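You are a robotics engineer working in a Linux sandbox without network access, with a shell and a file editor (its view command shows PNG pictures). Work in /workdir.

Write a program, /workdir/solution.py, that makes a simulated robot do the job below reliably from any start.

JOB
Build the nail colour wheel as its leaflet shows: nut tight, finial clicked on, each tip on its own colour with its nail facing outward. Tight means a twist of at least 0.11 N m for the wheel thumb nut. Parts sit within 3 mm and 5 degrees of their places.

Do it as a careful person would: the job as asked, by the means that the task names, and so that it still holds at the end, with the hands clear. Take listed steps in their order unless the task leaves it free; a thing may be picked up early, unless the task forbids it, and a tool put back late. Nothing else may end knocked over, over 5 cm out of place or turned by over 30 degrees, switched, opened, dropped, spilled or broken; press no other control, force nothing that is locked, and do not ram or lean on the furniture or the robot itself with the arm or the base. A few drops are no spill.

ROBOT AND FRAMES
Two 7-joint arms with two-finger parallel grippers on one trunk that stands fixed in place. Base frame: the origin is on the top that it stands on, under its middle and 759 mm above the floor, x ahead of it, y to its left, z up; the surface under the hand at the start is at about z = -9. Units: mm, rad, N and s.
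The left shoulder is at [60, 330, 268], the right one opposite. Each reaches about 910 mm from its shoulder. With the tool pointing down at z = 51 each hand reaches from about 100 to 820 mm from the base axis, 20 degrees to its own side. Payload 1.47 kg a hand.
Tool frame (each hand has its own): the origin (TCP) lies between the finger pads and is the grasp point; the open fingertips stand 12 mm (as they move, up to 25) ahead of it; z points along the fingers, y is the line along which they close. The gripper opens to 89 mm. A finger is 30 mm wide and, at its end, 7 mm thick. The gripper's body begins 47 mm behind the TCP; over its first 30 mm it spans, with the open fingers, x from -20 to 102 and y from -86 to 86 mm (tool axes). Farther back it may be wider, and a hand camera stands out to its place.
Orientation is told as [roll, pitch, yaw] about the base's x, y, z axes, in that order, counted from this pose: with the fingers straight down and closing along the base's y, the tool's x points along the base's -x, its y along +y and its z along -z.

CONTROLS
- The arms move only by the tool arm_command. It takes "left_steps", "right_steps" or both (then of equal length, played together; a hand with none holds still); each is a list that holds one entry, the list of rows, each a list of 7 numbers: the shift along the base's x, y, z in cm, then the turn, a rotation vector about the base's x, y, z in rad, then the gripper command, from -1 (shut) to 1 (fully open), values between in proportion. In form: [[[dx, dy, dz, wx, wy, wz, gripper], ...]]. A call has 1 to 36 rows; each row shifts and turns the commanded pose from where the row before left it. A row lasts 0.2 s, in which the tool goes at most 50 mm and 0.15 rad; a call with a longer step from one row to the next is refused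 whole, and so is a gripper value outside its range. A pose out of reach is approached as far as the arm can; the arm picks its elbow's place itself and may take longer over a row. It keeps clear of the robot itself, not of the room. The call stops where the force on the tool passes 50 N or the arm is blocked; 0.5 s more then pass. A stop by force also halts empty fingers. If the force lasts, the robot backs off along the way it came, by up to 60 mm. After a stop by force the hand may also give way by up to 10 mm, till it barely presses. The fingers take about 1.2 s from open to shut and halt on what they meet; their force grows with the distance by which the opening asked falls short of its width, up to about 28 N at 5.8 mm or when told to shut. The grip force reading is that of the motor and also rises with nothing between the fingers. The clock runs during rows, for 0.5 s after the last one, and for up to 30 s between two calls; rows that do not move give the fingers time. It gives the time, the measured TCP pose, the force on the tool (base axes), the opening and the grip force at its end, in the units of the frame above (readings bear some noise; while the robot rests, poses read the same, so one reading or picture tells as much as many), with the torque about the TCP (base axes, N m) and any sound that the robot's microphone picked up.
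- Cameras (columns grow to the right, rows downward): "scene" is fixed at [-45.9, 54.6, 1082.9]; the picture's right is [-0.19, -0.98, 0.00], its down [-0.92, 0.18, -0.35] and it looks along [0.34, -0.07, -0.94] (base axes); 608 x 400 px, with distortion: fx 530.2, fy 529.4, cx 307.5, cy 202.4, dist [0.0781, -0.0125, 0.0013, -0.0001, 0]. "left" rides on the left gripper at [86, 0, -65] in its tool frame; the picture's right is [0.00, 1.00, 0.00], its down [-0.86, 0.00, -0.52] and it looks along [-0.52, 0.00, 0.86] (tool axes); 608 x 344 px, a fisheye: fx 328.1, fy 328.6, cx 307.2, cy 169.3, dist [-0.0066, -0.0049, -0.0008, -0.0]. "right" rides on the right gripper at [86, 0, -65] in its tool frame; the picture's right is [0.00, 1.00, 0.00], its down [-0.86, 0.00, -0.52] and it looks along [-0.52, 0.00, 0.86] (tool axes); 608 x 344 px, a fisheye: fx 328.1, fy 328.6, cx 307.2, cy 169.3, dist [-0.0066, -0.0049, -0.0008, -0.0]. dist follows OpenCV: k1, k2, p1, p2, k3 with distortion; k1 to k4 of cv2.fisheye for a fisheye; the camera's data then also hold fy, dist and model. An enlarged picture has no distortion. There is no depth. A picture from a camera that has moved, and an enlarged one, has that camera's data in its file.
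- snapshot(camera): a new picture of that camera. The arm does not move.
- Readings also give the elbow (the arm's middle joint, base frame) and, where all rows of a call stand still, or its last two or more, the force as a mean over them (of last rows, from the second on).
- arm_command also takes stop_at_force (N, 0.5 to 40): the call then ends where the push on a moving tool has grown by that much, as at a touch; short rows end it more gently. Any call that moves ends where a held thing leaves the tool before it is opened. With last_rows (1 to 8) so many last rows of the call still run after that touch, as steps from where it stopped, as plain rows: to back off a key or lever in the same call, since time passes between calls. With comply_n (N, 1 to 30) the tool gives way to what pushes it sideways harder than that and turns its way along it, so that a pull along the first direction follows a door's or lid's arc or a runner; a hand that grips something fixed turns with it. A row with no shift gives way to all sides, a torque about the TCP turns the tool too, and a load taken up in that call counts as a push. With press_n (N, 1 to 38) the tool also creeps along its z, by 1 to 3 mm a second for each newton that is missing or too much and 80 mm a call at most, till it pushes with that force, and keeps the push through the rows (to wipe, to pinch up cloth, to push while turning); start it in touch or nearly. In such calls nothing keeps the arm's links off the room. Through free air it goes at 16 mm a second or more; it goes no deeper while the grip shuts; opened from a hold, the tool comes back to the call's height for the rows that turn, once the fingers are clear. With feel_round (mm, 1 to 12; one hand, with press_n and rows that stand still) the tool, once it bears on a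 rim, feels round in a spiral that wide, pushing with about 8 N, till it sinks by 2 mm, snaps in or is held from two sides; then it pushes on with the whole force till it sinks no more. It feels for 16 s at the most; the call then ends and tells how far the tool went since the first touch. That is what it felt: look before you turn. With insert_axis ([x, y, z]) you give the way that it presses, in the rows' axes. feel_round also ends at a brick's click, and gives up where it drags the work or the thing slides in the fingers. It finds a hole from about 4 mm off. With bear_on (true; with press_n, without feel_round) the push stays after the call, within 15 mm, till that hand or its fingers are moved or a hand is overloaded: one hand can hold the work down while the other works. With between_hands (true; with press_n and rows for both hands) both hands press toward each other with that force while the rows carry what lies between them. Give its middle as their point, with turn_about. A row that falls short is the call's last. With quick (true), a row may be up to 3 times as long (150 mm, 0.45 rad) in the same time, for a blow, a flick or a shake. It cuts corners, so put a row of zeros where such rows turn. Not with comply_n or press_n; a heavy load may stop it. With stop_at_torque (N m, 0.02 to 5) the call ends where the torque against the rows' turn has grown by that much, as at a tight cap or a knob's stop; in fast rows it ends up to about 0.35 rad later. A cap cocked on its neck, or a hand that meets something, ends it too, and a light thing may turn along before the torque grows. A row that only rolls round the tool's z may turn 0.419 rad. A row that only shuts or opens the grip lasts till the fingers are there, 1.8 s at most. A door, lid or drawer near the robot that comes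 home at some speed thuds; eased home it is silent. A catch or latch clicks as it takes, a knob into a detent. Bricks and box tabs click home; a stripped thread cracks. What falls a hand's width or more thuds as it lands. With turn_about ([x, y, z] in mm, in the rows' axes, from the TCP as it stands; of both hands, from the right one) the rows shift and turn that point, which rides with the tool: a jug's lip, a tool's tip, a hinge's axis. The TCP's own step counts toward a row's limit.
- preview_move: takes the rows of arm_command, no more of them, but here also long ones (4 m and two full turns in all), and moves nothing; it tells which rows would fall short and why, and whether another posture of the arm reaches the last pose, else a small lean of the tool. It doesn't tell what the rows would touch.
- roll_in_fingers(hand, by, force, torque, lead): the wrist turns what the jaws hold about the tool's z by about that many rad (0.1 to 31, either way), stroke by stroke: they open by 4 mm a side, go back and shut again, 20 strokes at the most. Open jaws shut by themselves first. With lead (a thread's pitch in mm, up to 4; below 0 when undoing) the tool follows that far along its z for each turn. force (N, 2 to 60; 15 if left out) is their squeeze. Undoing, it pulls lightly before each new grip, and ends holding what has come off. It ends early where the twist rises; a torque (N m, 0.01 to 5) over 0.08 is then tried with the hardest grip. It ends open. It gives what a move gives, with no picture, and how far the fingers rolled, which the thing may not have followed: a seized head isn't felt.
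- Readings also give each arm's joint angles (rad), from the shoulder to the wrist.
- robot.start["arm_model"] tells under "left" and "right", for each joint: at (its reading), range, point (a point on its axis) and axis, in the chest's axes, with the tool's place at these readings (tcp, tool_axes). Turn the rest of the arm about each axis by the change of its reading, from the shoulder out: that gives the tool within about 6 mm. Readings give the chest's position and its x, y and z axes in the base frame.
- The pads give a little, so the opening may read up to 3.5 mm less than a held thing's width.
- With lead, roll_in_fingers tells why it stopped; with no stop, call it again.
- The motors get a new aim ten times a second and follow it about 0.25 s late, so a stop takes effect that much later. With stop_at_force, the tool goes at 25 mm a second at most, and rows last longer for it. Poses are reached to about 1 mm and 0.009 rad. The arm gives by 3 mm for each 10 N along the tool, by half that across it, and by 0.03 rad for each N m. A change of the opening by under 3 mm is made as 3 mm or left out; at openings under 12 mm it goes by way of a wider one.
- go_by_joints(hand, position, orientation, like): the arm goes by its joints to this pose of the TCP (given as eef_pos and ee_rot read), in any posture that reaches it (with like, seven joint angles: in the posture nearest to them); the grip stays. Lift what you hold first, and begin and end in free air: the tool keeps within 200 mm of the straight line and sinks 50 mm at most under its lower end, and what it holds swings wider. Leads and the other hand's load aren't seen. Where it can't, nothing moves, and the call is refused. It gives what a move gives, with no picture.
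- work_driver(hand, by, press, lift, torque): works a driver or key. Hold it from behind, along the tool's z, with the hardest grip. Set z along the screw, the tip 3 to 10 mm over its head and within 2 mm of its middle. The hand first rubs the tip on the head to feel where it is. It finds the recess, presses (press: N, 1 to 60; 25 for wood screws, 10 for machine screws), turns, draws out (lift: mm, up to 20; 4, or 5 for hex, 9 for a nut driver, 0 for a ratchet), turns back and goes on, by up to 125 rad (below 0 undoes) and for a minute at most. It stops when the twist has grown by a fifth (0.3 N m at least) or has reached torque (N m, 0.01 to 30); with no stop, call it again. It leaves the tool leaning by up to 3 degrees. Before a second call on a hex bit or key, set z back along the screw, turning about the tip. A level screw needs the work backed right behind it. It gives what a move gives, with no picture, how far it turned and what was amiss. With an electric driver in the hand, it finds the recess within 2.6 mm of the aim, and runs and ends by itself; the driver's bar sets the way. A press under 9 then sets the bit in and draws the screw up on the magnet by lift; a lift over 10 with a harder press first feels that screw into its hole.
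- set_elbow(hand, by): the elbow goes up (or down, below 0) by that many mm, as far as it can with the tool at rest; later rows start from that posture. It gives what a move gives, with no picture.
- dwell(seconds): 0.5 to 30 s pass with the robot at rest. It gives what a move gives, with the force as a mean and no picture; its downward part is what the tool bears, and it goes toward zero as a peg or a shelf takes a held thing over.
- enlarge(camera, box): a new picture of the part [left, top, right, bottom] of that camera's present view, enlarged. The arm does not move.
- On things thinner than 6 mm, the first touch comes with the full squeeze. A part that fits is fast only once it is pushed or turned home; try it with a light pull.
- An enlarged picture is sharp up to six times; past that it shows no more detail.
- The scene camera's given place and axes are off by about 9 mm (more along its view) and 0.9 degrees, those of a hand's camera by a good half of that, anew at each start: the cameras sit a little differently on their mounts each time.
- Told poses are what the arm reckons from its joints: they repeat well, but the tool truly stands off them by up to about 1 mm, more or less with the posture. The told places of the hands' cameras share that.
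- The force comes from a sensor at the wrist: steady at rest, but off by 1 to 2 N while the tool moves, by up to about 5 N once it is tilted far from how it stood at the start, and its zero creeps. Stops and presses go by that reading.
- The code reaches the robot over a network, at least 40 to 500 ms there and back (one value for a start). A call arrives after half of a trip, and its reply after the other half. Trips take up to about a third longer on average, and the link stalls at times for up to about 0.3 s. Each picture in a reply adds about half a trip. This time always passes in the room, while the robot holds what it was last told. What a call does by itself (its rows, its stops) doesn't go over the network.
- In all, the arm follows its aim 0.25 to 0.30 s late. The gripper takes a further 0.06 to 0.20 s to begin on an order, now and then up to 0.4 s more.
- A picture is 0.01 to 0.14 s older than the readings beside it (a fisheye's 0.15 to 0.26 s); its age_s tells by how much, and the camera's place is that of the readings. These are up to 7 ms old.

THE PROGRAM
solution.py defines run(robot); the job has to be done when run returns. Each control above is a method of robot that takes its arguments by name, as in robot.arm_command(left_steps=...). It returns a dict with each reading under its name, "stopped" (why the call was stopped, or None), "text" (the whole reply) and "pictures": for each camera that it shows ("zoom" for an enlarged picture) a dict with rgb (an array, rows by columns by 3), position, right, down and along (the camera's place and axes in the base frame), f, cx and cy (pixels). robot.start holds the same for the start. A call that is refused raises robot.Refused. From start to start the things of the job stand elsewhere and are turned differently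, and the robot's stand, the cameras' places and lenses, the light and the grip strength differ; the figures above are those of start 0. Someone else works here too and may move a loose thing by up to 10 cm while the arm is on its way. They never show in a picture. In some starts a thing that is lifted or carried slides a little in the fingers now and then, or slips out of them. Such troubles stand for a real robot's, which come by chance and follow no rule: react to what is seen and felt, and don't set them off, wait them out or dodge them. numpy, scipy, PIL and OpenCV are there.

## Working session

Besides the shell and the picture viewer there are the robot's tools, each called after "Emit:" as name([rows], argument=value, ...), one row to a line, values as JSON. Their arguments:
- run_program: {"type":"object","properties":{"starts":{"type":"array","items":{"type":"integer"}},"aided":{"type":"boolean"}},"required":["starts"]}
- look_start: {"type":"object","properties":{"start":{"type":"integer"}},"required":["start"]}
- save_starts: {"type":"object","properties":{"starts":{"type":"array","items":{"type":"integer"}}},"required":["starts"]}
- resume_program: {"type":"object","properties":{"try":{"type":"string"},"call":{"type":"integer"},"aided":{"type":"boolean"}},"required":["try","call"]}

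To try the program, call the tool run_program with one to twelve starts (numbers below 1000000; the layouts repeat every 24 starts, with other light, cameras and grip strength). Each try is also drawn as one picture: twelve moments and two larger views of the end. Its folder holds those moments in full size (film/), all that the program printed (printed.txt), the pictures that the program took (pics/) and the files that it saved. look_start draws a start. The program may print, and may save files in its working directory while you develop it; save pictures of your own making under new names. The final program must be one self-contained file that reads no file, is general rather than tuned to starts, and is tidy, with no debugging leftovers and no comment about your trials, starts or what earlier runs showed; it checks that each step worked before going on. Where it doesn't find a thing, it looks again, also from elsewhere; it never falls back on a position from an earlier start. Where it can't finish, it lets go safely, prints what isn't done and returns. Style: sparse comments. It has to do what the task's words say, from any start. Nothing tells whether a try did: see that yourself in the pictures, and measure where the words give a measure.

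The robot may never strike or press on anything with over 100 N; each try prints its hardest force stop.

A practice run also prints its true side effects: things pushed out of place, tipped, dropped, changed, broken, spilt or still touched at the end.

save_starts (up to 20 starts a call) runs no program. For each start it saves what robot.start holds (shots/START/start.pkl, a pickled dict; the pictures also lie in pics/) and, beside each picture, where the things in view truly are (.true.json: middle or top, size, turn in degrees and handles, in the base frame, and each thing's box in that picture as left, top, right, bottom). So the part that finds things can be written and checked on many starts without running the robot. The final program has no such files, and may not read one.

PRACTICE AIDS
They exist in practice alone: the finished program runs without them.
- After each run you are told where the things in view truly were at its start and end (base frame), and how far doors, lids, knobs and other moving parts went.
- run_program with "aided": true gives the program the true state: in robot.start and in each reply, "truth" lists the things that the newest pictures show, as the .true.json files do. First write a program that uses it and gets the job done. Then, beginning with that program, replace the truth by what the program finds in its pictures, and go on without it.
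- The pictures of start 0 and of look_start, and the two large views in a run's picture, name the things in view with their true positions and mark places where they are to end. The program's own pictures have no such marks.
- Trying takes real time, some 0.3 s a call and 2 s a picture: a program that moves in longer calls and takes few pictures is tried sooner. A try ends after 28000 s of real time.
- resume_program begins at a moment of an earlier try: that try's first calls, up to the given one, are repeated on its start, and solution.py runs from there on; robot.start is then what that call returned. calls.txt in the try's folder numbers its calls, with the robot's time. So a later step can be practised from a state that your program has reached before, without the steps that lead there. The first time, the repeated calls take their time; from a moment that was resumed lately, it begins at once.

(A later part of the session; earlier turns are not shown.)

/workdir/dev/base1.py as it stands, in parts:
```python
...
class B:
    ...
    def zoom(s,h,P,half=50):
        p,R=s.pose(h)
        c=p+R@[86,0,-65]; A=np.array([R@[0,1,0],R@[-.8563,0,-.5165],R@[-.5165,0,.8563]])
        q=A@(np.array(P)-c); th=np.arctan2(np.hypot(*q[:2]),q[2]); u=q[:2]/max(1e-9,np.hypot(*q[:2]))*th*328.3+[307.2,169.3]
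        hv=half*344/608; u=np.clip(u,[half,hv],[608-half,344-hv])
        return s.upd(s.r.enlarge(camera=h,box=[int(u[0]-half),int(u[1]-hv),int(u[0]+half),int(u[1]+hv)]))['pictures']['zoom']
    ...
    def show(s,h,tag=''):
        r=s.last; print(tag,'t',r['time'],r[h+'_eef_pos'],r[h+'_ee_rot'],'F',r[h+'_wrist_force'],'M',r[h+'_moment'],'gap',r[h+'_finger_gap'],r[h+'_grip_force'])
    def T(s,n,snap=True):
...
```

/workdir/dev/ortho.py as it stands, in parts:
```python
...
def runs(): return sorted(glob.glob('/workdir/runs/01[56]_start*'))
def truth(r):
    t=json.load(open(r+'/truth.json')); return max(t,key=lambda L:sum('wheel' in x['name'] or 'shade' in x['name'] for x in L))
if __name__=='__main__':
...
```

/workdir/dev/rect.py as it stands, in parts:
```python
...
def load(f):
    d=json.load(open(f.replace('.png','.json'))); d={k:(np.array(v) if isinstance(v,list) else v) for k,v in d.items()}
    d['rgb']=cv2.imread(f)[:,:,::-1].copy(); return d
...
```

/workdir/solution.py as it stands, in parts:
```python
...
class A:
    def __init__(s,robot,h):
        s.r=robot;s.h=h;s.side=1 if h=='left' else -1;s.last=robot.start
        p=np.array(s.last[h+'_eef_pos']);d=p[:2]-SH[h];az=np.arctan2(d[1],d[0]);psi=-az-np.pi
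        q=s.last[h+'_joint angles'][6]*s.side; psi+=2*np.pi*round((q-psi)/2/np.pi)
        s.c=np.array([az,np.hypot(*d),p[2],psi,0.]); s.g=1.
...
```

```bash
cd /workdir
cat > /tmp/t.py <<'E'
import sys,glob,time,itertools;sys.path.insert(0,'dev')
from ortho import *
from scipy.optimize import least_squares
from scipy.spatial.transform import Rotation as Rot
r=glob.glob('runs/01[56]_start'+sys.argv[1])[0]
V=[load(f) for f in sorted(glob.glob(r+'/pics/*zoom.png'))]
s=cv2.SIFT_create(1000,contrastThreshold=.008,sigma=2.0,enable_precise_upscale=True)
for i,v in enumerate(V):
    k,v['d']=s.detectAndCompute(cv2.cvtColor(v['rgb'],cv2.COLOR_RGB2GRAY),None)
    u=np.array([q.pt for q in k]);v['r']=np.c_[(u-[v['cx'],v['cy']])/v['f'],np.ones(len(u))];v['r']/=np.linalg.norm(v['r'],axis=1)[:,None]
    v['A']=np.array([v['right'],v['down'],v['along']]).T
t=time.time()
def cross(c1,r1,c2,r2):
    n=np.cross(r1,r2);nn=np.linalg.norm(n,axis=1);b=c2-c1
    t1=(np.cross(b,r2)*n).sum(1)/nn**2;t2=(np.cross(b,r1)*n).sum(1)/nn**2
    return (b*n).sum(1)/nn,t1,t2,(c1+r1*t1[:,None]+c2+r2*t2[:,None])/2
M=[]
bf=cv2.BFMatcher()
for i,j in itertools.combinations(range(28),2):
    a,b=V[i],V[j]
    if not 50<np.linalg.norm(a['position']-b['position'])<420: continue
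    m=np.array([(x.queryIdx,x.trainIdx) for x,y in bf.knnMatch(a['d'],b['d'],k=2) if x.distance<.7*y.distance])
    if len(m)<8: continue
    ra,rb=a['r'][m[:,0]],b['r'][m[:,1]]
    e,t1,t2,P=cross(a['position'],ra@a['A'].T,b['position'],rb@b['A'].T)
    ok=(abs(e)<12)&(t1>150)&(t2>150)&(P[:,2]>-60)&(np.hypot(P[:,0]-60,abs(P[:,1])-330)>90)
    if ok.sum()>=8: M+=[(i,j,*x,*y) for x,y in zip(ra[ok],rb[ok])]
M=np.array(M);I=M[:,0].astype(int);J=M[:,1].astype(int)
A=np.array([v['A'] for v in V]);C=np.array([v['position'] for v in V]);H=np.arange(28)//14
def geo(x):
    x=x.reshape(2,6);A2=A@Rot.from_rotvec(x[H,3:]*.01).as_matrix();C2=C+np.einsum('nij,nj->ni',A,x[H,:3])
    return cross(C2[I],np.einsum('nij,nj->ni',A2[I],M[:,2:5]),C2[J],np.einsum('nij,nj->ni',A2[J],M[:,5:]))
def res(x):
    e,t1,t2,P=geo(x);return np.r_[e/(t1+t2)*2*490/.4,x/np.tile([4,4,4,.8,.8,.8],2)]
o=least_squares(res,np.zeros(12),loss='cauchy')
print(len(M),time.time()-t,o.x.round(2),np.sqrt(np.diag(np.linalg.inv(o.jac.T@o.jac))).round(2))
e=res(o.x)[:-12]*.4;P=geo(o.x)[3];print('mad px',np.median(abs(e)))
for i,j in sorted(set(zip(I,J))):
    k=(I==i)&(J==j)
    if k.sum()>25:print((i,j),k.sum(),np.median(e[k]).round(2),np.median(P[k,2]).round(1),end=' | ')
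T=truth(r);print(T[0],[t for t in T if 'leaf' in t['name']])
im=np.full((900,900,3),255,np.uint8)
for p in P: cv2.circle(im,(int(450-p[1]*.45),int(600-p[0]*.45)),1,(200,200,200) if p[2]<15 else (int(255-min(255,p[2])),0,int(min(255,p[2]))),-1)
cv2.imwrite('/tmp/m.png',im)
E
python3 /tmp/t.py 33 | sed 's/np.int64//g'; python3 /tmp/t.py 25 | sed 's/np.int64//g'
```

```text
1163 0.760016679763794 [-2.1  -2.16 84.85  0.37  0.47  0.16 -0.88 -1.51 96.   -0.77  0.54  0.17] [0.51 0.29 8.86 0.04 0.08 0.03 0.48 0.39 8.91 0.08 0.09 0.05]
mad px 0.47328724385243154
((2), (4)) 89 -0.18 -85.4 | ((3), (5)) 32 0.1 -82.3 | ((4), (6)) 101 -0.01 -86.4 | ((5), (7)) 45 -0.17 -79.5 | ((7), (9)) 43 -0.26 -81.0 | ((9), (11)) 53 0.18 -85.7 | ((10), (12)) 52 0.36 -86.9 | ((11), (13)) 26 0.32 -85.1 | ((12), (20)) 37 0.07 -86.2 | ((16), (20)) 26 0.61 -86.0 | ((18), (20)) 39 0.44 -83.8 | ((20), (22)) 29 -0.0 -84.1 | ((22), (24)) 34 -0.09 -79.6 | ((24), (26)) 31 -0.18 -83.6 | {'name': 'wheel foot', 'centre': [382.0, 281.0, 55.0], 'size': [120.0, 120.0, 94.0], 'yaw': 155.0, 'tilt': 0, 'foot_top_z': [8.0, 102.0]} [{'name': 'colour wheel leaflet', 'centre': [576.0, 82.0, 133.0], 'size': [420.0, 193.0, 265.0], 'yaw': -142.0, 'tilt': 0, 'foot_top_z': [0.0, 265.0]}]
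3159 0.8319122791290283 [  2.13  -4.47 -40.2    0.29  -0.08   0.15  -1.4   -1.82 -32.27   0.51
  -0.34  -0.54] [0.21 0.17 4.9  0.03 0.04 0.01 0.19 0.2  4.91 0.04 0.04 0.02]
mad px 0.2798248367238072
((1), (3)) 26 0.1 27.6 | ((2), (4)) 63 -0.04 28.2 | ((3), (5)) 41 -0.03 42.7 | ((3), (7)) 30 -0.4 41.7 | ((5), (7)) 83 -0.2 40.6 | ((5), (9)) 43 -0.09 41.1 | ((7), (9)) 137 0.07 31.4 | ((7), (11)) 68 -0.08 29.3 | ((7), (27)) 39 -0.03 29.6 | ((9), (11)) 197 -0.03 28.7 | ((9), (13)) 86 0.13 29.7 | ((9), (22)) 28 0.15 35.6 | ((9), (24)) 39 0.09 29.0 | ((9), (25)) 35 0.14 28.3 | ((9), (26)) 42 -0.01 29.4 | ((9), (27)) 48 -0.01 28.7 | ((10), (22)) 26 -0.1 27.7 | ((11), (13)) 110 0.18 29.4 | ((11), (20)) 28 -0.2 28.1 | ((11), (22)) 45 0.04 31.9 | ((11), (26)) 56 0.07 28.7 | ((11), (27)) 50 -0.05 29.5 | ((12), (20)) 63 -0.12 28.3 | ((12), (22)) 97 -0.0 28.1 | ((12), (24)) 86 -0.01 28.4 | ((13), (22)) 36 0.13 28.5 | ((13), (24)) 82 0.02 28.7 | ((13), (26)) 56 -0.02 28.4 | ((13), (27)) 27 -0.17 28.1 | ((14), (16)) 66 0.32 27.1 | ((14), (18)) 46 0.19 28.0 | ((16), (18)) 83 -0.02 28.8 | ((16), (20)) 91 0.18 29.0 | ((18), (20)) 143 0.24 28.8 | ((18), (22)) 93 -0.04 28.2 | ((20), (22)) 181 -0.26 28.1 | ((20), (24)) 62 -0.11 28.3 | ((22), (24)) 147 0.08 28.2 | ((22), (26)) 45 -0.08 27.9 | ((24), (26)) 83 -0.25 28.5 | ((24), (27)) 37 -0.32 29.3 | ((25), (27)) 69 0.03 34.0 | {'name': 'wheel foot', 'centre': [514.0, 343.0, 48.0], 'size': [120.0, 120.0, 94.0], 'yaw': -105.0, 'tilt': 0, 'foot_top_z': [1.0, 95.0]} [{'name': 'colour wheel leaflet', 'centre': [403.0, 521.0, 126.0], 'size': [420.0, 193.0, 265.0], 'yaw': 42.0, 'tilt': 0, 'foot_top_z': [-7.0, 259.0]}]
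```

View /tmp/m.png

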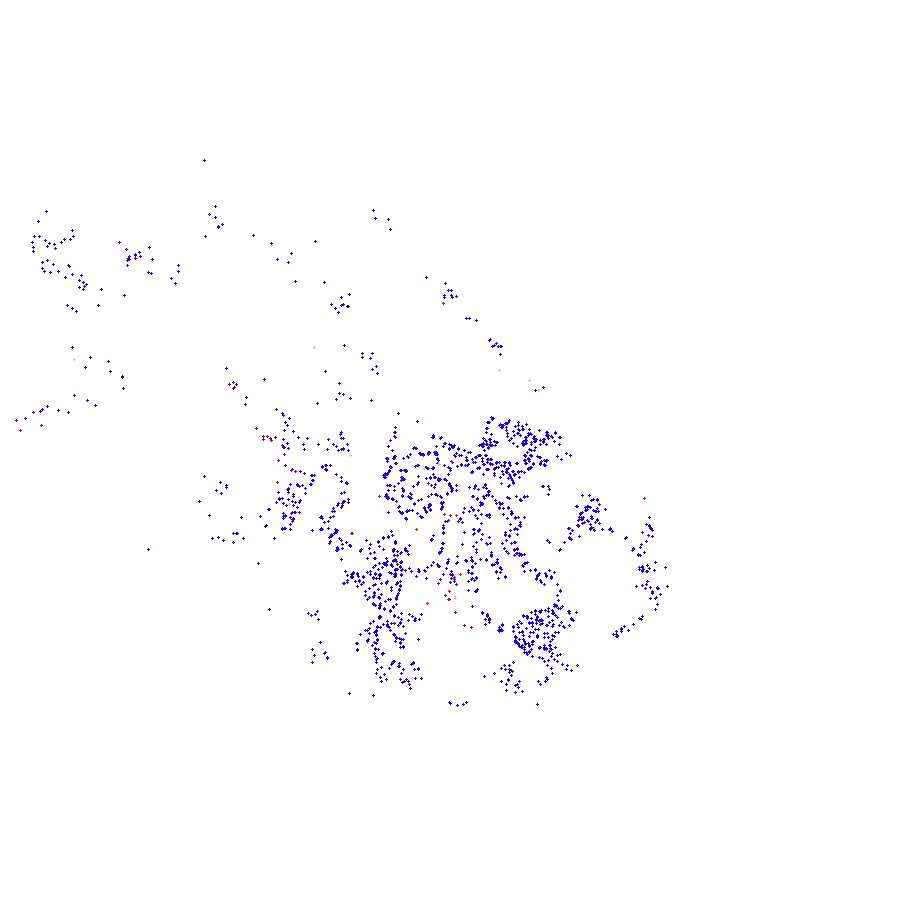

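```bash
cd /workdir
cat > dev/src/00_geometry.py <<'E'
"""Builds the nail colour wheel: collar, wheel, nut and finial on the foot, then the ten tips.

Poses are 4x4 matrices in the base frame (mm, rad). A part's origin is the middle of its underside.
"""
import itertools

import cv2
import numpy as np
from scipy import ndimage
from scipy.optimize import linear_sum_assignment
from scipy.spatial import cKDTree
from scipy.spatial.transform import Rotation

X, Y, Z = np.eye(3)


# ---------------------------------------------------------------- geometry

def norm(v):
    return np.linalg.norm(v, axis=-1)


def unit(v):
    return v / np.maximum(norm(v), 1e-9)[..., None]


def dot(a, b):
    return np.einsum('...i,...i->...', a, b)


def wrap(angle):
    return (angle + np.pi) % (2 * np.pi) - np.pi


def around(count):
    return np.arange(count) * 2 * np.pi / count


def grid(*axes):
    return np.stack(np.meshgrid(*axes, indexing='ij'), -1).reshape(-1, len(axes)).astype(float)


def frame(position=(0, 0, 0), axes=np.eye(3)):
    pose = np.eye(4)
    pose[:3, :3], pose[:3, 3] = axes, position
    return pose


def turn(vector):
    return frame(axes=cv2.Rodrigues(np.asarray(vector, float))[0])


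def inverse(pose):
    return frame(-pose[:3, 3] @ pose[:3, :3], pose[:3, :3].T)


def place(pose, points):
    return np.asarray(points) @ pose[:3, :3].T + pose[:3, 3]


def rotation_between(a, b):
    return Rotation.from_matrix(b[:3, :3] @ a[:3, :3].T).as_rotvec()


def tilt_of(pose):
    return np.arccos(np.clip(pose[2, 2], -1, 1))


def bearing(v):
    return np.arctan2(v[1], v[0])


def segment_distance(points, a, b):
    along = np.clip((points - a) @ (b - a) / ((b - a) @ (b - a)), 0, 1)
    return norm(points - a - along[:, None] * (b - a))


def box_corners(box):
    return grid(*np.transpose(box))


class Trouble(Exception):
    """A step that did not work out."""
E
cat > dev/src/20_views.py <<'E'
# ---------------------------------------------------------------- pictures

class Camera:
    """What has been learnt about a hand camera: its mounting error and its colour cast."""

    def __init__(self):
        self.error = np.zeros(6)
        self.gain = np.ones(3)

    def correction(self):
        return frame(self.error[:3]) @ turn(self.error[3:])


class View:
    def __init__(self, picture, camera, fingers=()):
        self.rgb = np.asarray(picture['rgb'], np.uint8)
        self.camera = camera
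        axes = np.column_stack([picture[name] for name in ('right', 'down', 'along')])
        self.told = frame(picture['position'], axes)
        self.f = float(picture['f'])
        self.centre = np.array([picture['cx'], picture['cy']], float)
        self.open = np.ones(self.rgb.shape[:2], np.uint8)
        for corners in fingers:
            self.cover(corners)

    @property
    def pose(self):
        return self.told @ self.camera.correction()

    @property
    def eye(self):
        return self.pose[:3, 3]

    def project(self, points):
        q = place(inverse(self.pose), points)
        return q[..., :2] / np.maximum(q[..., 2:], 10) * self.f + self.centre

    def rays(self, pixels):
        return unit(np.column_stack([(pixels - self.centre) / self.f, np.ones(len(pixels))]))

    def pixel_size(self, point):
        return place(inverse(self.pose), point)[2] / self.f

    def cover(self, corners):
        cv2.fillConvexPoly(self.open, cv2.convexHull(self.project(corners).astype(np.int32)), 0)

    def shows(self, points):
        return sample(self.open, self.project(points), cv2.INTER_NEAREST) > 0

    def colours(self):
        return self.rgb * self.camera.gain.astype(np.float32)


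def sample(image, pixels, mode=cv2.INTER_LINEAR):
    spots = np.asarray(pixels, np.float32)
    shaped = spots.reshape(-1, *spots.shape[-2:]) if spots.ndim > 1 else spots[None, None]
    return cv2.remap(image, shaped, None, mode).reshape(spots.shape[:-1] + image.shape[2:])


MOUNT_SPREAD = np.array([4, 4, 4, 0.008, 0.008, 0.008])


def matched_rays(views):
    """Features seen twice, as rows of (view, other view, ray, other ray)."""
    sift = cv2.SIFT_create(1000, contrastThreshold=0.008, sigma=2.0, enable_precise_upscale=True)
    found = []
    for view in views:
        keys, marks = sift.detectAndCompute(cv2.cvtColor(view.rgb, cv2.COLOR_RGB2GRAY), view.open)
        found.append((view.rays(np.reshape([key.pt for key in keys], (-1, 2))), marks))
    rows = []
    for i, j in itertools.combinations(range(len(views)), 2):
        if min(len(found[i][0]), len(found[j][0])) > 10 and 50 < norm(views[i].eye - views[j].eye) < 420:
            pairs = cv2.BFMatcher().knnMatch(found[i][1], found[j][1], k=2)
            good = [a for a, b in pairs if a.distance < 0.7 * b.distance]
            if len(good) >= 12:
                rows += [(i, j, *found[i][0][m.queryIdx], *found[j][0][m.trainIdx]) for m in good]
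    return np.reshape(rows, (-1, 8))


def crossings(views, rows):
    """Where each pair of rays comes closest, and the angle by which they miss."""
    poses = np.array([view.pose for view in views])
    first, second = poses[rows[:, 0].astype(int)], poses[rows[:, 1].astype(int)]
    a = np.einsum('nij,nj->ni', first[:, :3, :3], rows[:, 2:5])
    b = np.einsum('nij,nj->ni', second[:, :3, :3], rows[:, 5:8])
    base, across = second[:, :3, 3] - first[:, :3, 3], np.cross(a, b)
    depth = dot(np.cross(base, b), across) / np.maximum(dot(across, across), 1e-9)
    return first[:, :3, 3] + a * depth[:, None], dot(base, unit(across)) / np.maximum(depth, 1)


def calibrate_on_scene(views, cameras):
    """Corrects the cameras so that their pictures agree; returns the scene points found."""
    for camera in cameras:
        pixels = np.vstack([v.rgb[::8, ::8].reshape(-1, 3) for v in views if v.camera is camera])
        pixels = pixels[(pixels.min(1) > 110) & (pixels.max(1) < 245)]
        camera.gain = 1 / np.median(pixels / pixels.mean(1, keepdims=True), axis=0)
    rows = matched_rays(views)
    points, miss = crossings(views, rows)
    off_robot = np.hypot(points[:, 0] - SHOULDER[0], abs(points[:, 1]) - SHOULDER[1]) > 90
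    rows = rows[(abs(miss) < 0.04) & (points[:, 2] > -60) & (points[:, 2] < 290) & off_robot]
    prior = np.tile(MOUNT_SPREAD, len(cameras)) ** -2.0
    for scale in np.geomspace(0.02, 0.001, 14):
        miss = crossings(views, rows)[1]
        slopes = []
        for camera, k in itertools.product(cameras, range(6)):
            camera.error[k] += 1e-4
            slopes.append((crossings(views, rows)[1] - miss) / 1e-4)
            camera.error[k] -= 1e-4
        weighted = np.array(slopes) / (scale ** 2 + miss ** 2) / 10
        errors = np.concatenate([camera.error for camera in cameras])
        errors -= np.linalg.solve(weighted @ np.transpose(slopes) + np.diag(prior),
                                  weighted @ miss + prior * errors)
        for camera, error in zip(cameras, errors.reshape(-1, 6)):
            camera.error = error
    points, miss = crossings(views, rows)
    return points[abs(miss) < 0.002]
E
cat > dev/off.py <<'E'
"""offline helpers: exec the sources, load views of a run"""
import glob,json,os,pickle,sys,time
for _f in sorted(glob.glob('/workdir/dev/src/*.py')): exec(compile(open(_f).read(),_f,'exec'))
if 'SHOULDER' not in globals(): SHOULDER=np.array([60,330,268.])
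cv2.setNumThreads(1)
np.set_printoptions(precision=2,suppress=True,linewidth=170)
def pic(f):
    d=json.load(open(f.replace('.png','.json'))); d['rgb']=cv2.imread(f)[:,:,::-1].copy(); return d
def rundir(s,pat='01[56]'): return glob.glob(f'/workdir/runs/{pat}_start{s}')[-1]
def truth(r):
    t=json.load(open(r+'/truth.json')); return max(t,key=lambda L:sum('wheel' in x['name'] or 'shade' in x['name'] for x in L))
def old_survey(s):
    r=rundir(s);C=[Camera(),Camera()]
    V=[View(pic(f),C[i//14]) for i,f in enumerate(sorted(glob.glob(r+'/pics/*zoom.png')))]
    c=f'/tmp/cal{s}.pkl'
    if os.path.exists(c):
        P,E=pickle.load(open(c,'rb'))
        for k,e in zip(C,E): k.error,k.gain=e
    else:
        P=calibrate_on_scene(V,C);pickle.dump((P,[(k.error,k.gain) for k in C]),open(c,'wb'))
    return V,C,P,truth(r)
def tile(ims,n,f='/tmp/m.png'):
    h=max(i.shape[0] for i in ims);w=max(i.shape[1] for i in ims)
    W=np.zeros((h*((len(ims)+n-1)//n),w*n,3),np.uint8)
    for k,i in enumerate(ims): W[k//n*h:k//n*h+i.shape[0],k%n*w:k%n*w+i.shape[1]]=np.clip(i if i.ndim==3 else i[...,None],0,255)
    cv2.imwrite(f,W[:,:,::-1])
E
cat > /tmp/t.py <<'E'
exec(open('/workdir/dev/off.py').read())
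for s in (24,25,27,33,41,46):
    t=time.time();V,C,P,T=old_survey(s);z=np.median(P[abs(P[:,2]+5)<12,2])
    L=[t for t in T if 'leaf' in t['name']]
    print(s,len(P),round(time.time()-t),[c.error*[1,1,1,100,100,100] for c in C],C[0].gain,C[1].gain,z.round(1),T[0]['foot_top_z'][0]-8)
V,C,P,T=old_survey(41);L=[t for t in T if 'leaf' in t['name']][0];print(L)
tile([V[i].rgb for i in(8,10,21,23,25,6)],3)
E
python3 /tmp/t.py
```

```text
24 877 4 [array([ 3.62,  1.09, -0.88,  0.68, -0.46,  0.41]), array([ 0.6 ,  3.67,  0.56, -0.21, -1.06, -1.  ])] [0.96 0.98 1.06] [0.92 1.   1.09] 5.8 -4.0
25 2850 4 [array([ 2.25, -4.73, -4.84,  0.25, -0.09,  0.16]), array([-1.28, -1.98,  3.15,  0.51, -0.32, -0.53])] [0.95 0.99 1.07] [0.94 0.99 1.08] -7.2 -7.0
27 796 4 [array([ 1.53, -2.51, -6.95,  0.28,  0.33, -0.89]), array([ 1.85, -0.55,  6.99, -0.04,  0.38,  0.08])] [0.91 1.   1.11] [0.9  1.01 1.11] -2.6 -2.0
33 897 4 [array([-0.81, -0.88, -4.76,  0.49,  0.29,  0.11]), array([-0.37, -0.57,  5.81, -0.69,  0.47,  0.21])] [0.96 0.99 1.05] [1.   0.98 1.01] 3.2 0.0
41 2115 4 [array([-3.33, -3.65,  3.56, -0.27, -0.44, -0.1 ]), array([ 3.1 , -6.37, -3.33,  0.56, -0.33, -0.05])] [0.94 1.02 1.04] [0.98 1.01 1.01] -7.6 -15.0
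46 1354 5 [array([-4.54, -4.69,  5.05,  0.24,  0.28,  0.29]), array([-3.24, -1.85, -5.33,  0.03, -0.85,  0.42])] [0.94 1.01 1.06] [0.96 1.01 1.04] -5.9 -9.0
{'name': 'colour wheel leaflet', 'centre': [554.0, -116.0, 126.0], 'size': [420.0, 193.0, 265.0], 'yaw': -40.0, 'tilt': 0, 'foot_top_z': [-6.0, 259.0]}
```

View /tmp/m.png

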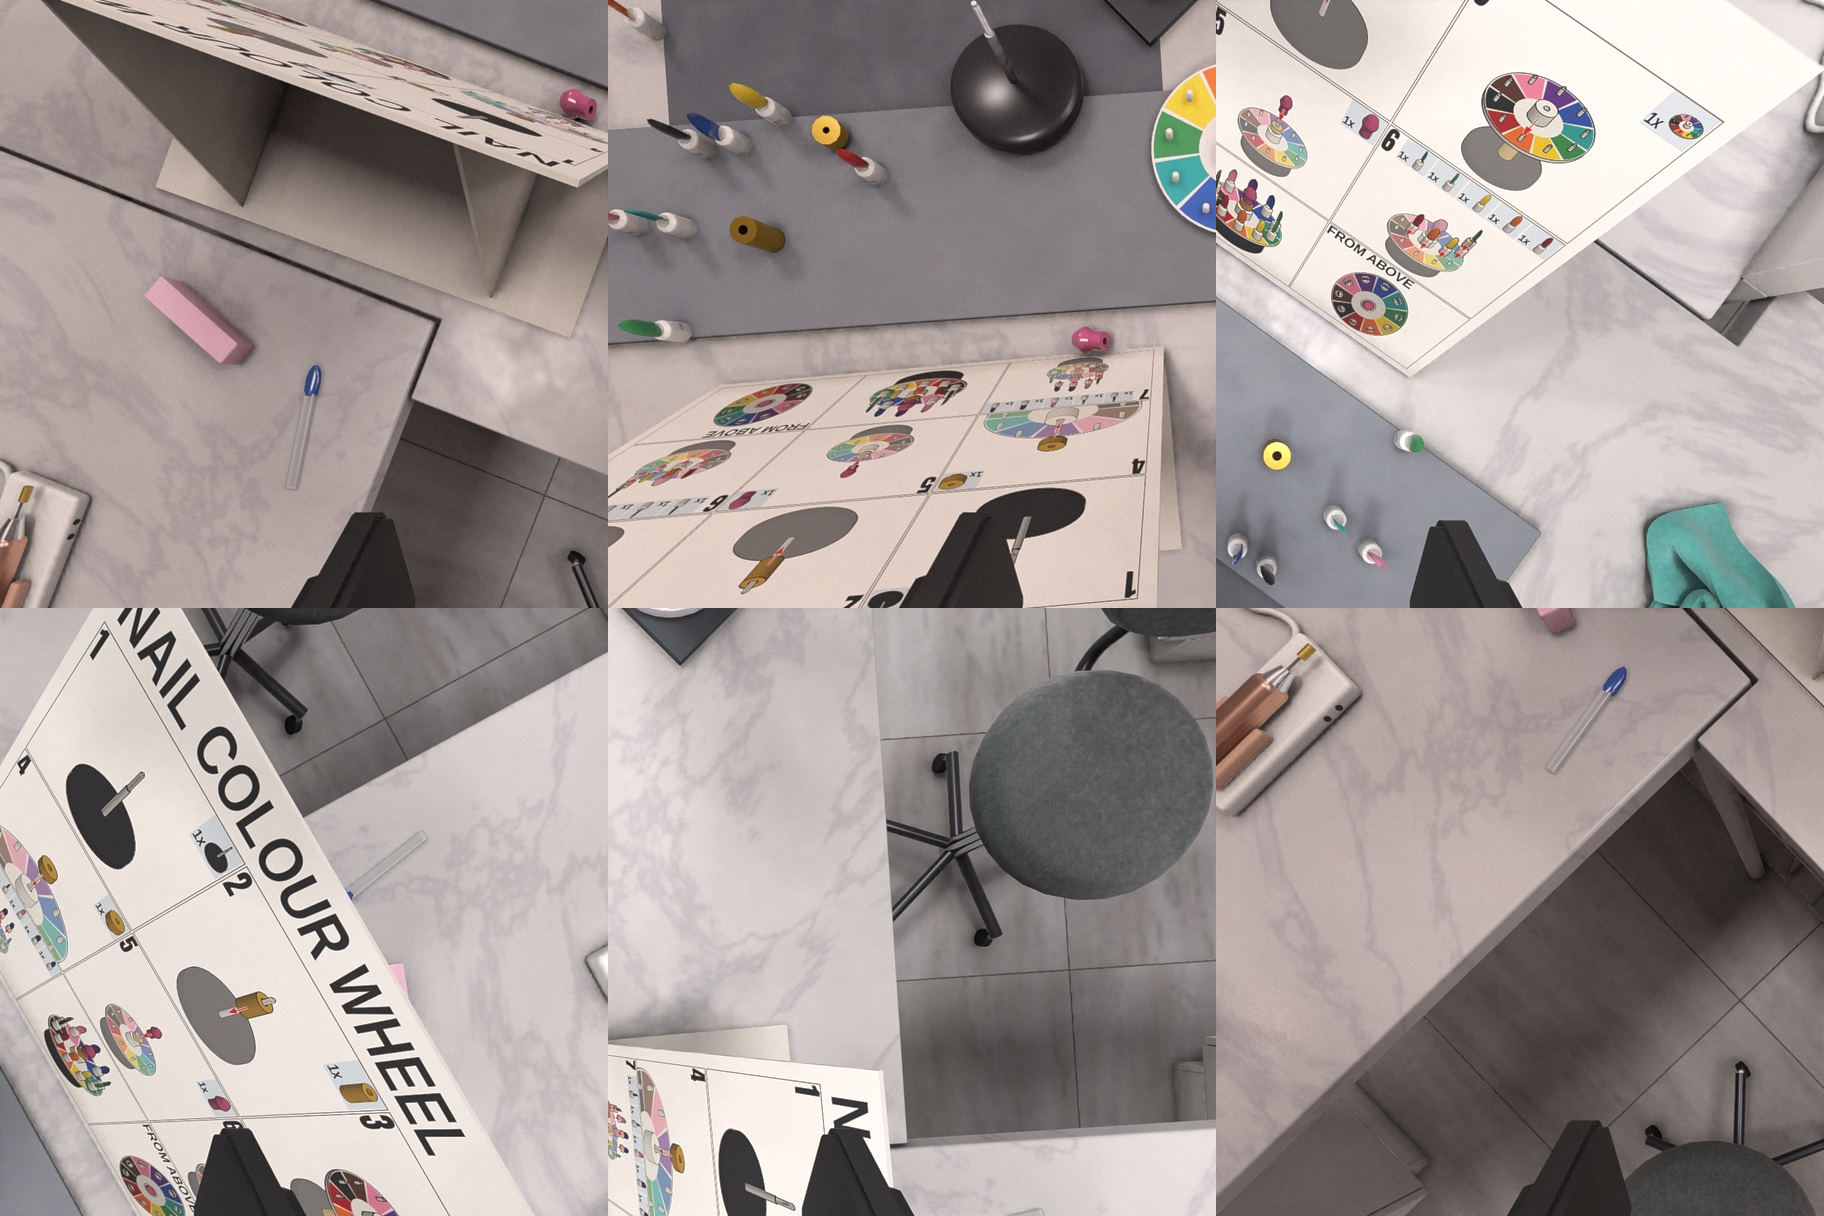

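```bash
cd /workdir; cat > /tmp/t.py <<'E'
exec(open('/workdir/dev/off.py').read())
V,C,P,T=old_survey(41);L=[t for t in T if 'leaf' in t['name']][0]
z=-7.6;F=frame([*L['centre'][:2],z])@turn(Z*np.radians(L['yaw']));Fi=inverse(F)
def ray(i,u): return V[i].pose[:3,:3]@V[i].rays(np.array([u],float))[0]
def tri(*L):
    A=0;B=0
    for i,u in L: r=ray(i,u);M=np.eye(3)-np.outer(r,r);A=A+M;B=B+M@V[i].eye
    return place(Fi,np.linalg.solve(A,B))
def hit(i,u,h=0): r=ray(i,u);return place(Fi,V[i].eye+r*(z+h-V[i].eye[2])/r[2])
top=tri((8,(578,181)),(25,(272,465)));print(top,hit(10,(556,348)),hit(21,(193,376)),hit(21,(606,68),265),hit(8,(157,188)),hit(8,(572,336)),hit(8,(244,207)),hit(8,(492,296)))
b=np.array([0,hit(10,(556,348))[1],0]);up=top-b;up[0]=0;print(norm(up),np.degrees(np.arctan2(up[1],up[2])));up=unit(up)
ims=[]
for i in (21,23,10):
    u=np.arange(-220,220,.5);v=np.arange(300,-10,-.5)
    G=place(F,b+u[None,:,None]*X+v[:,None,None]*up);im=sample(V[i].rgb,V[i].project(G)).copy()
    for a in range(-200,201,50): cv2.line(im,((a+220)*2,0),((a+220)*2,12),(0,255,0));cv2.putText(im,str(a),((a+220)*2,22),0,.4,(255,0,0))
    ims.append(im)
u=np.arange(-440,440,1.);v=np.arange(-60,-680,-1.)
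G=place(F,u[None,:,None]*X+v[:,None,None]*Y+8*Z)
S=np.array([np.where(w.shows(G)[...,None],sample(w.colours(),w.project(G)),np.nan) for w in V[14:24]])
ims.append(np.nan_to_num(np.nanmedian(S,0)))
tile(ims,2)
E
python3 /tmp/t.py 2>&1 | grep -v -i 'nan'
```

```text
[-209.58   54.17  265.05] [-210.56  -94.23   -0.  ] [210.17 -94.69  -0.  ] [209.11  53.   265.  ] [209.16  97.1   -0.  ] [-211.78   93.65   -0.  ] [124.53  85.61  -0.  ] [-127.16   84.07   -0.  ]
303.7625453461571 29.243255761878093
```

View /tmp/m.png

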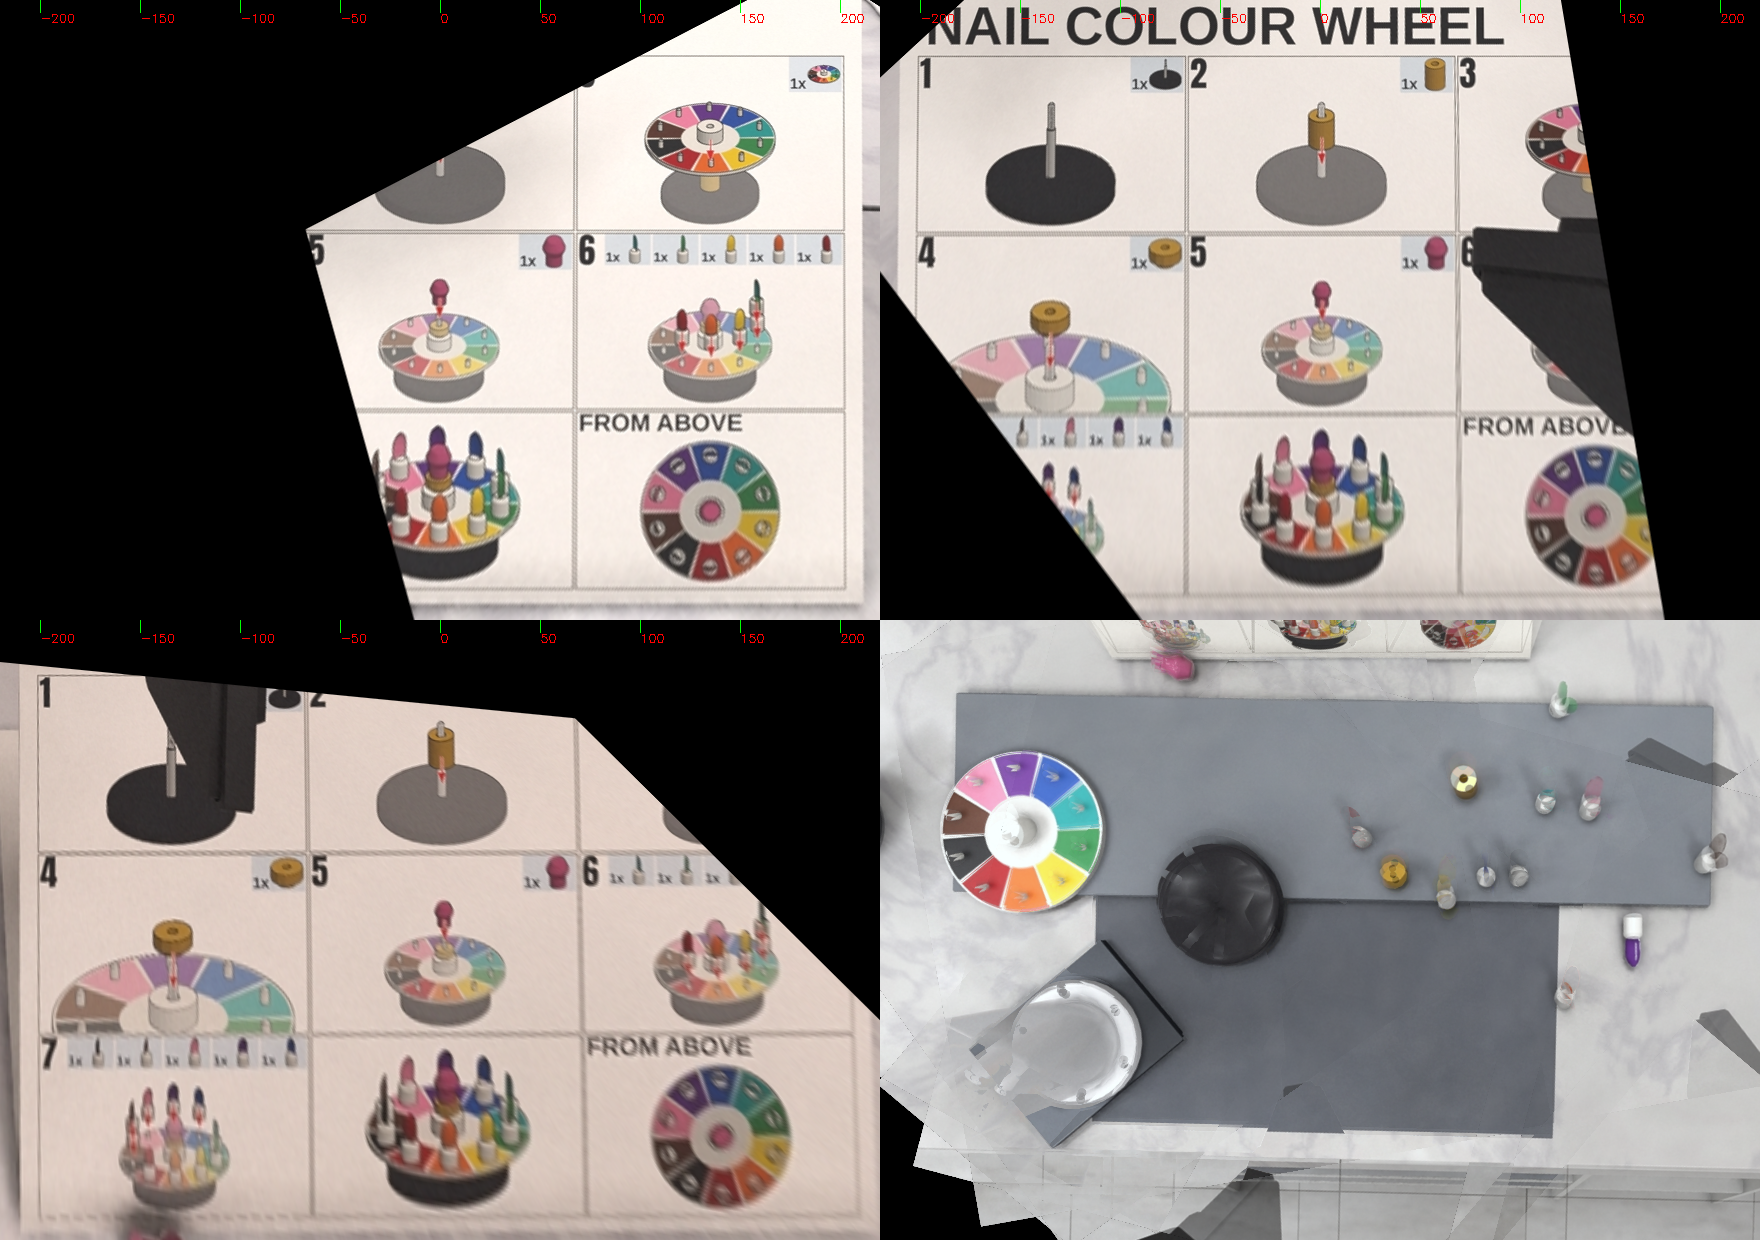

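```bash
cd /workdir
cat > dev/build.sh <<'E'
#!/bin/bash
# build.sh [extra files]: concatenates dev/src/*.py (+ extras) into solution.py
cd /workdir; python3 - "$@" <<'P'
import glob,sys
open('solution.py','w').write('\n\n\n'.join(open(f).read().strip('\n') for f in sorted(glob.glob('dev/src/*.py'))+sys.argv[1:])+'\n')
P
python3 -m py_compile solution.py && wc -l solution.py; rm -rf __pycache__
E
chmod +x dev/build.sh
cat > dev/src/10_shapes.py <<'E'
# ---------------------------------------------------------------- the parts' shapes

DIRECTIONS = 8
WHITE, COLOURED, LACQUER, GOLD, PINK, DARK, GREY = range(DIRECTIONS, DIRECTIONS + 7)


def lathe(profile, sides=36, at=(0, 0, 0)):
    """A stack of rings from (radius, height) pairs."""
    a = around(sides)
    return np.array([np.column_stack([r * np.cos(a), r * np.sin(a), np.full(sides, z)])
                     for r, z in profile]) + at


def slab(half_x, half_y, heights):
    return np.array([[(half_x, half_y, z), (-half_x, half_y, z), (-half_x, -half_y, z), (half_x, -half_y, z)]
                     for z in heights], float)


class Shape:
    """Edges and painted spots of a thing, for matching it against pictures."""

    def __init__(self, step, profile=None):
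        self.step = step
        self.profile = None if profile is None else np.array(profile, float)
        self.edges = np.zeros((0, 4, 3))
        self.spots = np.zeros((0, 2, 3))
        self.paints = np.zeros(0, int)

    def add_edges(self, starts, ends, normals, other_normals):
        a, b, n, m = (v.reshape(-1, 3) for v in np.broadcast_arrays(starts, ends, normals, other_normals))
        pieces = np.ceil(norm(b - a) / self.step).astype(int)
        k = np.repeat(np.arange(len(a)), pieces)
        share = np.concatenate([(np.arange(count) + 0.5) / max(count, 1) for count in pieces])
        rows = np.stack([a[k] + (b - a)[k] * share[:, None], (b - a)[k] / pieces[k, None], n[k], m[k]], 1)
        self.edges = np.concatenate([self.edges, rows])
        points = self.edges[:, 0]
        self.middle = Z * (points[:, 2].min() + points[:, 2].max()) / 2
        self.radius = norm(points - self.middle).max()
        self.cloud = points[np.unique(np.round(points / (1.5 * self.step)), axis=0, return_index=True)[1]]

    def add_line(self, points, normal=Z):
        points = np.asarray(points, float)
        self.add_edges(points, np.roll(points, -1, 0), normal, normal)

    def add_spots(self, points, normals, paint):
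        rows = np.stack(np.broadcast_arrays(np.asarray(points, float), normals), -2).reshape(-1, 2, 3)
        self.spots = np.concatenate([self.spots, rows])
        self.paints = np.concatenate([self.paints, np.full(len(rows), paint)])

    def add_solid(self, rings, paint=None):
        ahead = np.roll(rings, -1, 1)
        faces = unit(np.cross(ahead[:-1] - rings[1:], ahead[1:] - rings[:-1]))
        cap = np.broadcast_to(Z, rings[:1].shape)
        capped = np.concatenate([-cap, faces, cap])
        self.add_edges(rings, ahead, capped[:-1], capped[1:] * 0.999)
        before = len(self.edges)
        self.add_edges(rings[:-1], rings[1:], np.roll(faces, 1, 1), faces * 0.999)
        if paint:
            self.add_spots(self.edges[before::5, 0], self.edges[before::5, 2], paint)
            for ring, normal in ((rings[0], -Z), (rings[-1], Z)):
                self.add_spots(0.7 * ring[::3] + 0.3 * ring.mean(0), normal, paint)

    def hidden(self, points, eye):
        if self.profile is None:
            return np.zeros(len(points), bool)
        ray = points[:, None] + unit(eye - points)[:, None] * np.geomspace(1, 2 * self.radius, 20)[:, None]
        wall = np.interp(ray[..., 2], self.profile[:, 1], self.profile[:, 0], left=0, right=0)
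        return (np.hypot(ray[..., 0], ray[..., 1]) < wall - 0.25).any(1)

    def outline(self, pose, eye):
        """Visible edge pieces: their middles, their normals across the sight line, their lengths."""
        eye = place(inverse(pose), eye)
        points, tangents, first, second = self.edges.transpose(1, 0, 2)
        a, b = dot(first, eye - points) > 0, dot(second, eye - points) > 0
        fold = dot(first, second)
        k = np.flatnonzero((a != b) | (a & ((fold < 0.5) | (fold > 0.9999))))
        k = k[~self.hidden(points[k], eye)]
        across = np.cross(tangents[k], unit(eye - points[k]))
        return place(pose, points[k]), unit(across) @ pose[:3, :3].T, norm(across)

    def patches(self, pose, eye):
        """Visible painted spots: their places, their paints, how squarely they are seen."""
        eye = place(inverse(pose), eye)
        points, normals = self.spots.transpose(1, 0, 2)
        facing = dot(normals, unit(eye - points))
        k = np.flatnonzero(facing > 0.2)
        k = k[~self.hidden(points[k], eye)]
        return place(pose, points[k]), self.paints[k], facing[k]


def turned_shape(profile, paint, bore=0, step=2, sides=36):
    shape = Shape(step, profile)
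    shape.add_solid(lathe(profile, sides), paint)
    if bore:
        shape.add_line(lathe([(bore, 0)], 16)[0], -Z)
    return shape


def bored_shape(profile, bore):
    shape = turned_shape(profile, GOLD, bore)
    shape.add_line(lathe([(bore, profile[-1][1])], 16)[0])
    return shape
E
cat > dev/src/40_arm.py <<'E'
# ---------------------------------------------------------------- the arms

SHOULDER = np.array([60.0, 330.0, 268.0])
UPPER_ARM, FOREARM, WRIST_BACK, WRIST_OFFSET = 297.7, 351.2, 247.0, 76.0
OPEN = 89.0
POINT_DOWN = frame(axes=np.diag([-1.0, 1.0, -1.0]))
HAND_CAMERA = frame((86, 0, -65), np.column_stack([Y, (-0.8563, 0, -0.5165), (-0.5165, 0, 0.8563)]))
LOOK_DOWN = 0.54


def fingertip(gap):
    """How far the fingertips stand ahead of the TCP."""
    return np.sqrt(55 ** 2 - ((gap - 17) / 2) ** 2) - 29.7


def finger_boxes(gap):
    y, z = gap / 2, fingertip(gap)
    one = np.array([[(-16, y, z - 41), (16, y + 7.5, z)], [(-10, y, z - 50), (10, y + 15, z - 9)]])
    return np.sort(np.concatenate([one, one * (1, -1, 1)]), axis=1)


def body_boxes(gap):
    """Knuckles, body and camera, with a few millimetres to spare."""
    y = gap / 2
    return np.array([[(-16, -y - 34, -33), (16, y + 34, -21)], [(-18, -y - 52, -80), (18, y + 52, -32)],
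                     [(-30, -56, -160), (42, 56, -45)], [(-60, -22, -125), (0, 22, -80)],
                     [(0, -22, -135), (115, 22, -60)]])


def tool_pose(position, yaw, pitch=0.0, roll=0.0):
    return frame(position) @ turn(Z * yaw) @ turn(Y * pitch) @ turn(X * roll) @ POINT_DOWN


class Arm:
    """One arm. Its free moves run in polar coordinates about the shoulder:
    (azimuth, radius, height, wrist turn, pitch, roll)."""

    def __init__(self, robot, name):
        self.robot, self.name = robot, name
        self.side = 1 if name == 'left' else -1
        self.shoulder = SHOULDER * (1, self.side, 1)
        self.camera = Camera()
        self.lens = robot.start['pictures'][name]
        self.reply = robot.start
        self.opening = OPEN

    def reading(self, name):
        return np.array(self.reply[f'{self.name}_{name}'], float)

    @property
    def pose(self):
        return tool_pose(self.reading('eef_pos'), *self.reading('ee_rot')[::-1])

    @property
    def gap(self):
        return float(self.reading('finger_gap'))

    def polar(self, pose):
        yaw, pitch, roll = Rotation.from_matrix((pose @ POINT_DOWN)[:3, :3]).as_euler('ZYX')
        offset = pose[:3, 3] - self.shoulder
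        azimuth = wrap(bearing(offset) - 0.3 * self.side) + 0.3 * self.side
        return np.array([azimuth, norm(offset[:2]), pose[2, 3], wrap(yaw - azimuth - np.pi), pitch, roll])

    def here(self):
        now = self.polar(self.pose)
        joint = self.side * self.reading('joint angles')[6]
        now[3] = joint + wrap(now[3] - joint)
        return now

    def pose_at(self, polar):
        azimuth, radius, height, wrist, pitch, roll = polar
        spot = self.shoulder[:2] + radius * np.array([np.cos(azimuth), np.sin(azimuth)])
        return tool_pose((*spot, height), azimuth + wrist + np.pi, pitch, roll)

    def links(self, pose):
        """Hand, wrist and elbow points with the elbow up; None where the pose is awkward or too far."""
        along = pose[:3, 2]
        knuckle = place(pose, -WRIST_BACK * Z)
        out = offset = unit((knuckle - self.shoulder) * (1, 1, 0))
        for _ in range(2):
            wrist = knuckle - WRIST_OFFSET * unit(offset - (offset @ along) * along)
            span = wrist - self.shoulder
            length = norm(span)
            if not 135 < length < 690 or span @ out < 80:
                return None
            out = unit(span * (1, 1, 0))
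            bend = (UPPER_ARM ** 2 + length ** 2 - FOREARM ** 2) / (2 * UPPER_ARM * length)
            rise = np.arcsin(span[2] / length) + np.arccos(min(bend, 1))
            elbow = self.shoulder + UPPER_ARM * (np.cos(rise) * out + np.sin(rise) * Z)
            slope = np.arctan2((wrist - elbow) @ out, elbow[2] - wrist[2]) - 0.22
            offset = np.sin(slope) * out - np.cos(slope) * Z
        if length > 622 or slope - np.arctan2(along @ out, -along[2]) < 0.2 - 0.5 * abs(np.cross(out, along)[2]):
            return None
        return np.array([place(pose, -170 * Z), knuckle, wrist, elbow])

    def between(self, waypoints, shift=46.0, angle=0.14):
        """Poses along polar waypoints, no more than one step apart."""
        poses = []
        for a, b in zip(waypoints, waypoints[1:]):
            d = b - a
            size = max(norm(np.array([d[0] * max(a[1], b[1]), d[1], d[2]])) / shift,
                       (np.hypot(d[0] + d[3], d[4]) + abs(d[5])) / angle)
            if size > 1e-6:
                poses += [self.pose_at(a + d * share) for share in np.linspace(0, 1, int(size) + 2)[1:]]
        return poses

    def row(self, shift=(0, 0, 0), rotation=(0, 0, 0)):
        return [float(v) for v in (*np.divide(shift, 10), *rotation, 2 * self.opening / OPEN - 1)]

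    def rows(self, poses):
        return [self.row(b[:3, 3] - a[:3, 3], rotation_between(a, b)) for a, b in zip([self.pose, *poses], poses)]

    def play(self, rows, **options):
        """Runs the rows; returns why they were stopped, or None."""
        for first in range(0, len(rows), 36):
            self.reply = self.robot.arm_command(**{f'{self.name}_steps': [rows[first:first + 36]]}, **options)
            if self.reply['stopped']:
                return self.reply['stopped']
        return None

    def can_follow(self, waypoints):
        poses = self.between(waypoints, 150, 0.5)
        poses = poses[::-(len(poses) // 37 + 1)][::-1]
        try:
            reply = self.robot.preview_move(**{f'{self.name}_steps': [self.rows(poses) or [self.row()]]})
        except self.robot.Refused:
            return False
        return 'fall short' not in reply['text']

    def follow(self, waypoints):
        stopped = self.play(self.rows(self.between(waypoints)) + [self.row()] * 2)
        goal = self.pose_at(waypoints[-1])
        if stopped or norm(goal[:3, 3] - self.pose[:3, 3]) > 5 or norm(rotation_between(goal, self.pose)) > 0.05:
            raise Trouble(stopped or 'the arm fell short of its pose')

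    def shift(self, by, step=40.0, **options):
        count = int(norm(by) / step) + 1
        return self.play([self.row(by / count)] * count, **options)

    def grip(self, opening):
        self.opening = opening
        self.play([self.row()] * 2)

    def picture(self, box):
        reply = self.robot.enlarge(camera=self.name, box=[int(v) for v in box])
        boxes = np.concatenate([finger_boxes(self.gap), body_boxes(self.gap)[:1]])
        return View(reply['pictures']['zoom'], self.camera, [place(self.pose, box_corners(b)) for b in boxes])

    def zoom(self, point, radius):
        """An enlarged picture of what lies within the radius of a point."""
        q = place(inverse(self.pose @ HAND_CAMERA @ self.camera.correction()), point)
        f, size = self.lens['f'], np.shape(self.lens['rgb'])[1::-1]
        pixel = unit(q[:2]) * np.arctan2(norm(q[:2]), q[2]) * f + (self.lens['cx'], self.lens['cy'])
        half = int(np.clip(f * np.arctan(radius / norm(q)), 51, 150))
        pixel = np.clip(np.round(pixel), half, np.subtract(size, half))
        return self.picture([*(pixel - half), *(pixel + half)])
E
python3 - <<'E'
import pickle
d=pickle.load(open('/workdir/shots/3/start.pkl','rb'))
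print({k:(v if k!='rgb' else type(v)) for k,v in d['pictures']['left'].items()}, list(d))
for s in range(0,24,4):
    p=pickle.load(open(f'/workdir/shots/{s}/start.pkl','rb'))['pictures'];print([(p[h]['f'],p[h]['cx'],p[h]['cy']) for h in('left','right')])
E
```

```text
{'position': array([330.5, 466.1, 368.3]), 'right': array([ 5.e-04,  1.e+00, -8.e-04]), 'down': array([ 0.8566, -0.    ,  0.516 ]), 'along': array([ 0.516 , -0.0009, -0.8566]), 'f': 328.1, 'cx': 307.2, 'cy': 169.3, 'fy': 328.6, 'dist': array([-0.0066, -0.0049, -0.0008, -0.    ]), 'model': 'fisheye', 'age_s': 0.222, 'rgb': <class 'numpy.ndarray'>} ['stopped', 'text', 'time', 'left_eef_pos', 'left_ee_rot', 'left_wrist_force', 'left_moment', 'left_finger_gap', 'left_grip_force', 'left_joint angles', 'left_elbow', 'right_eef_pos', 'right_ee_rot', 'right_wrist_force', 'right_moment', 'right_finger_gap', 'right_grip_force', 'right_joint angles', 'right_elbow', 'chest position', 'chest axes', 'pictures', 'arm_model']
[(328.1, 307.2, 169.3), (328.1, 307.2, 169.3)]
[(328.1, 307.2, 169.3), (328.1, 307.2, 169.3)]
[(328.1, 307.2, 169.3), (328.1, 307.2, 169.3)]
[(328.1, 307.2, 169.3), (328.1, 307.2, 169.3)]
[(328.1, 307.2, 169.3), (328.1, 307.2, 169.3)]
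[(328.1, 307.2, 169.3), (328.1, 307.2, 169.3)]
```

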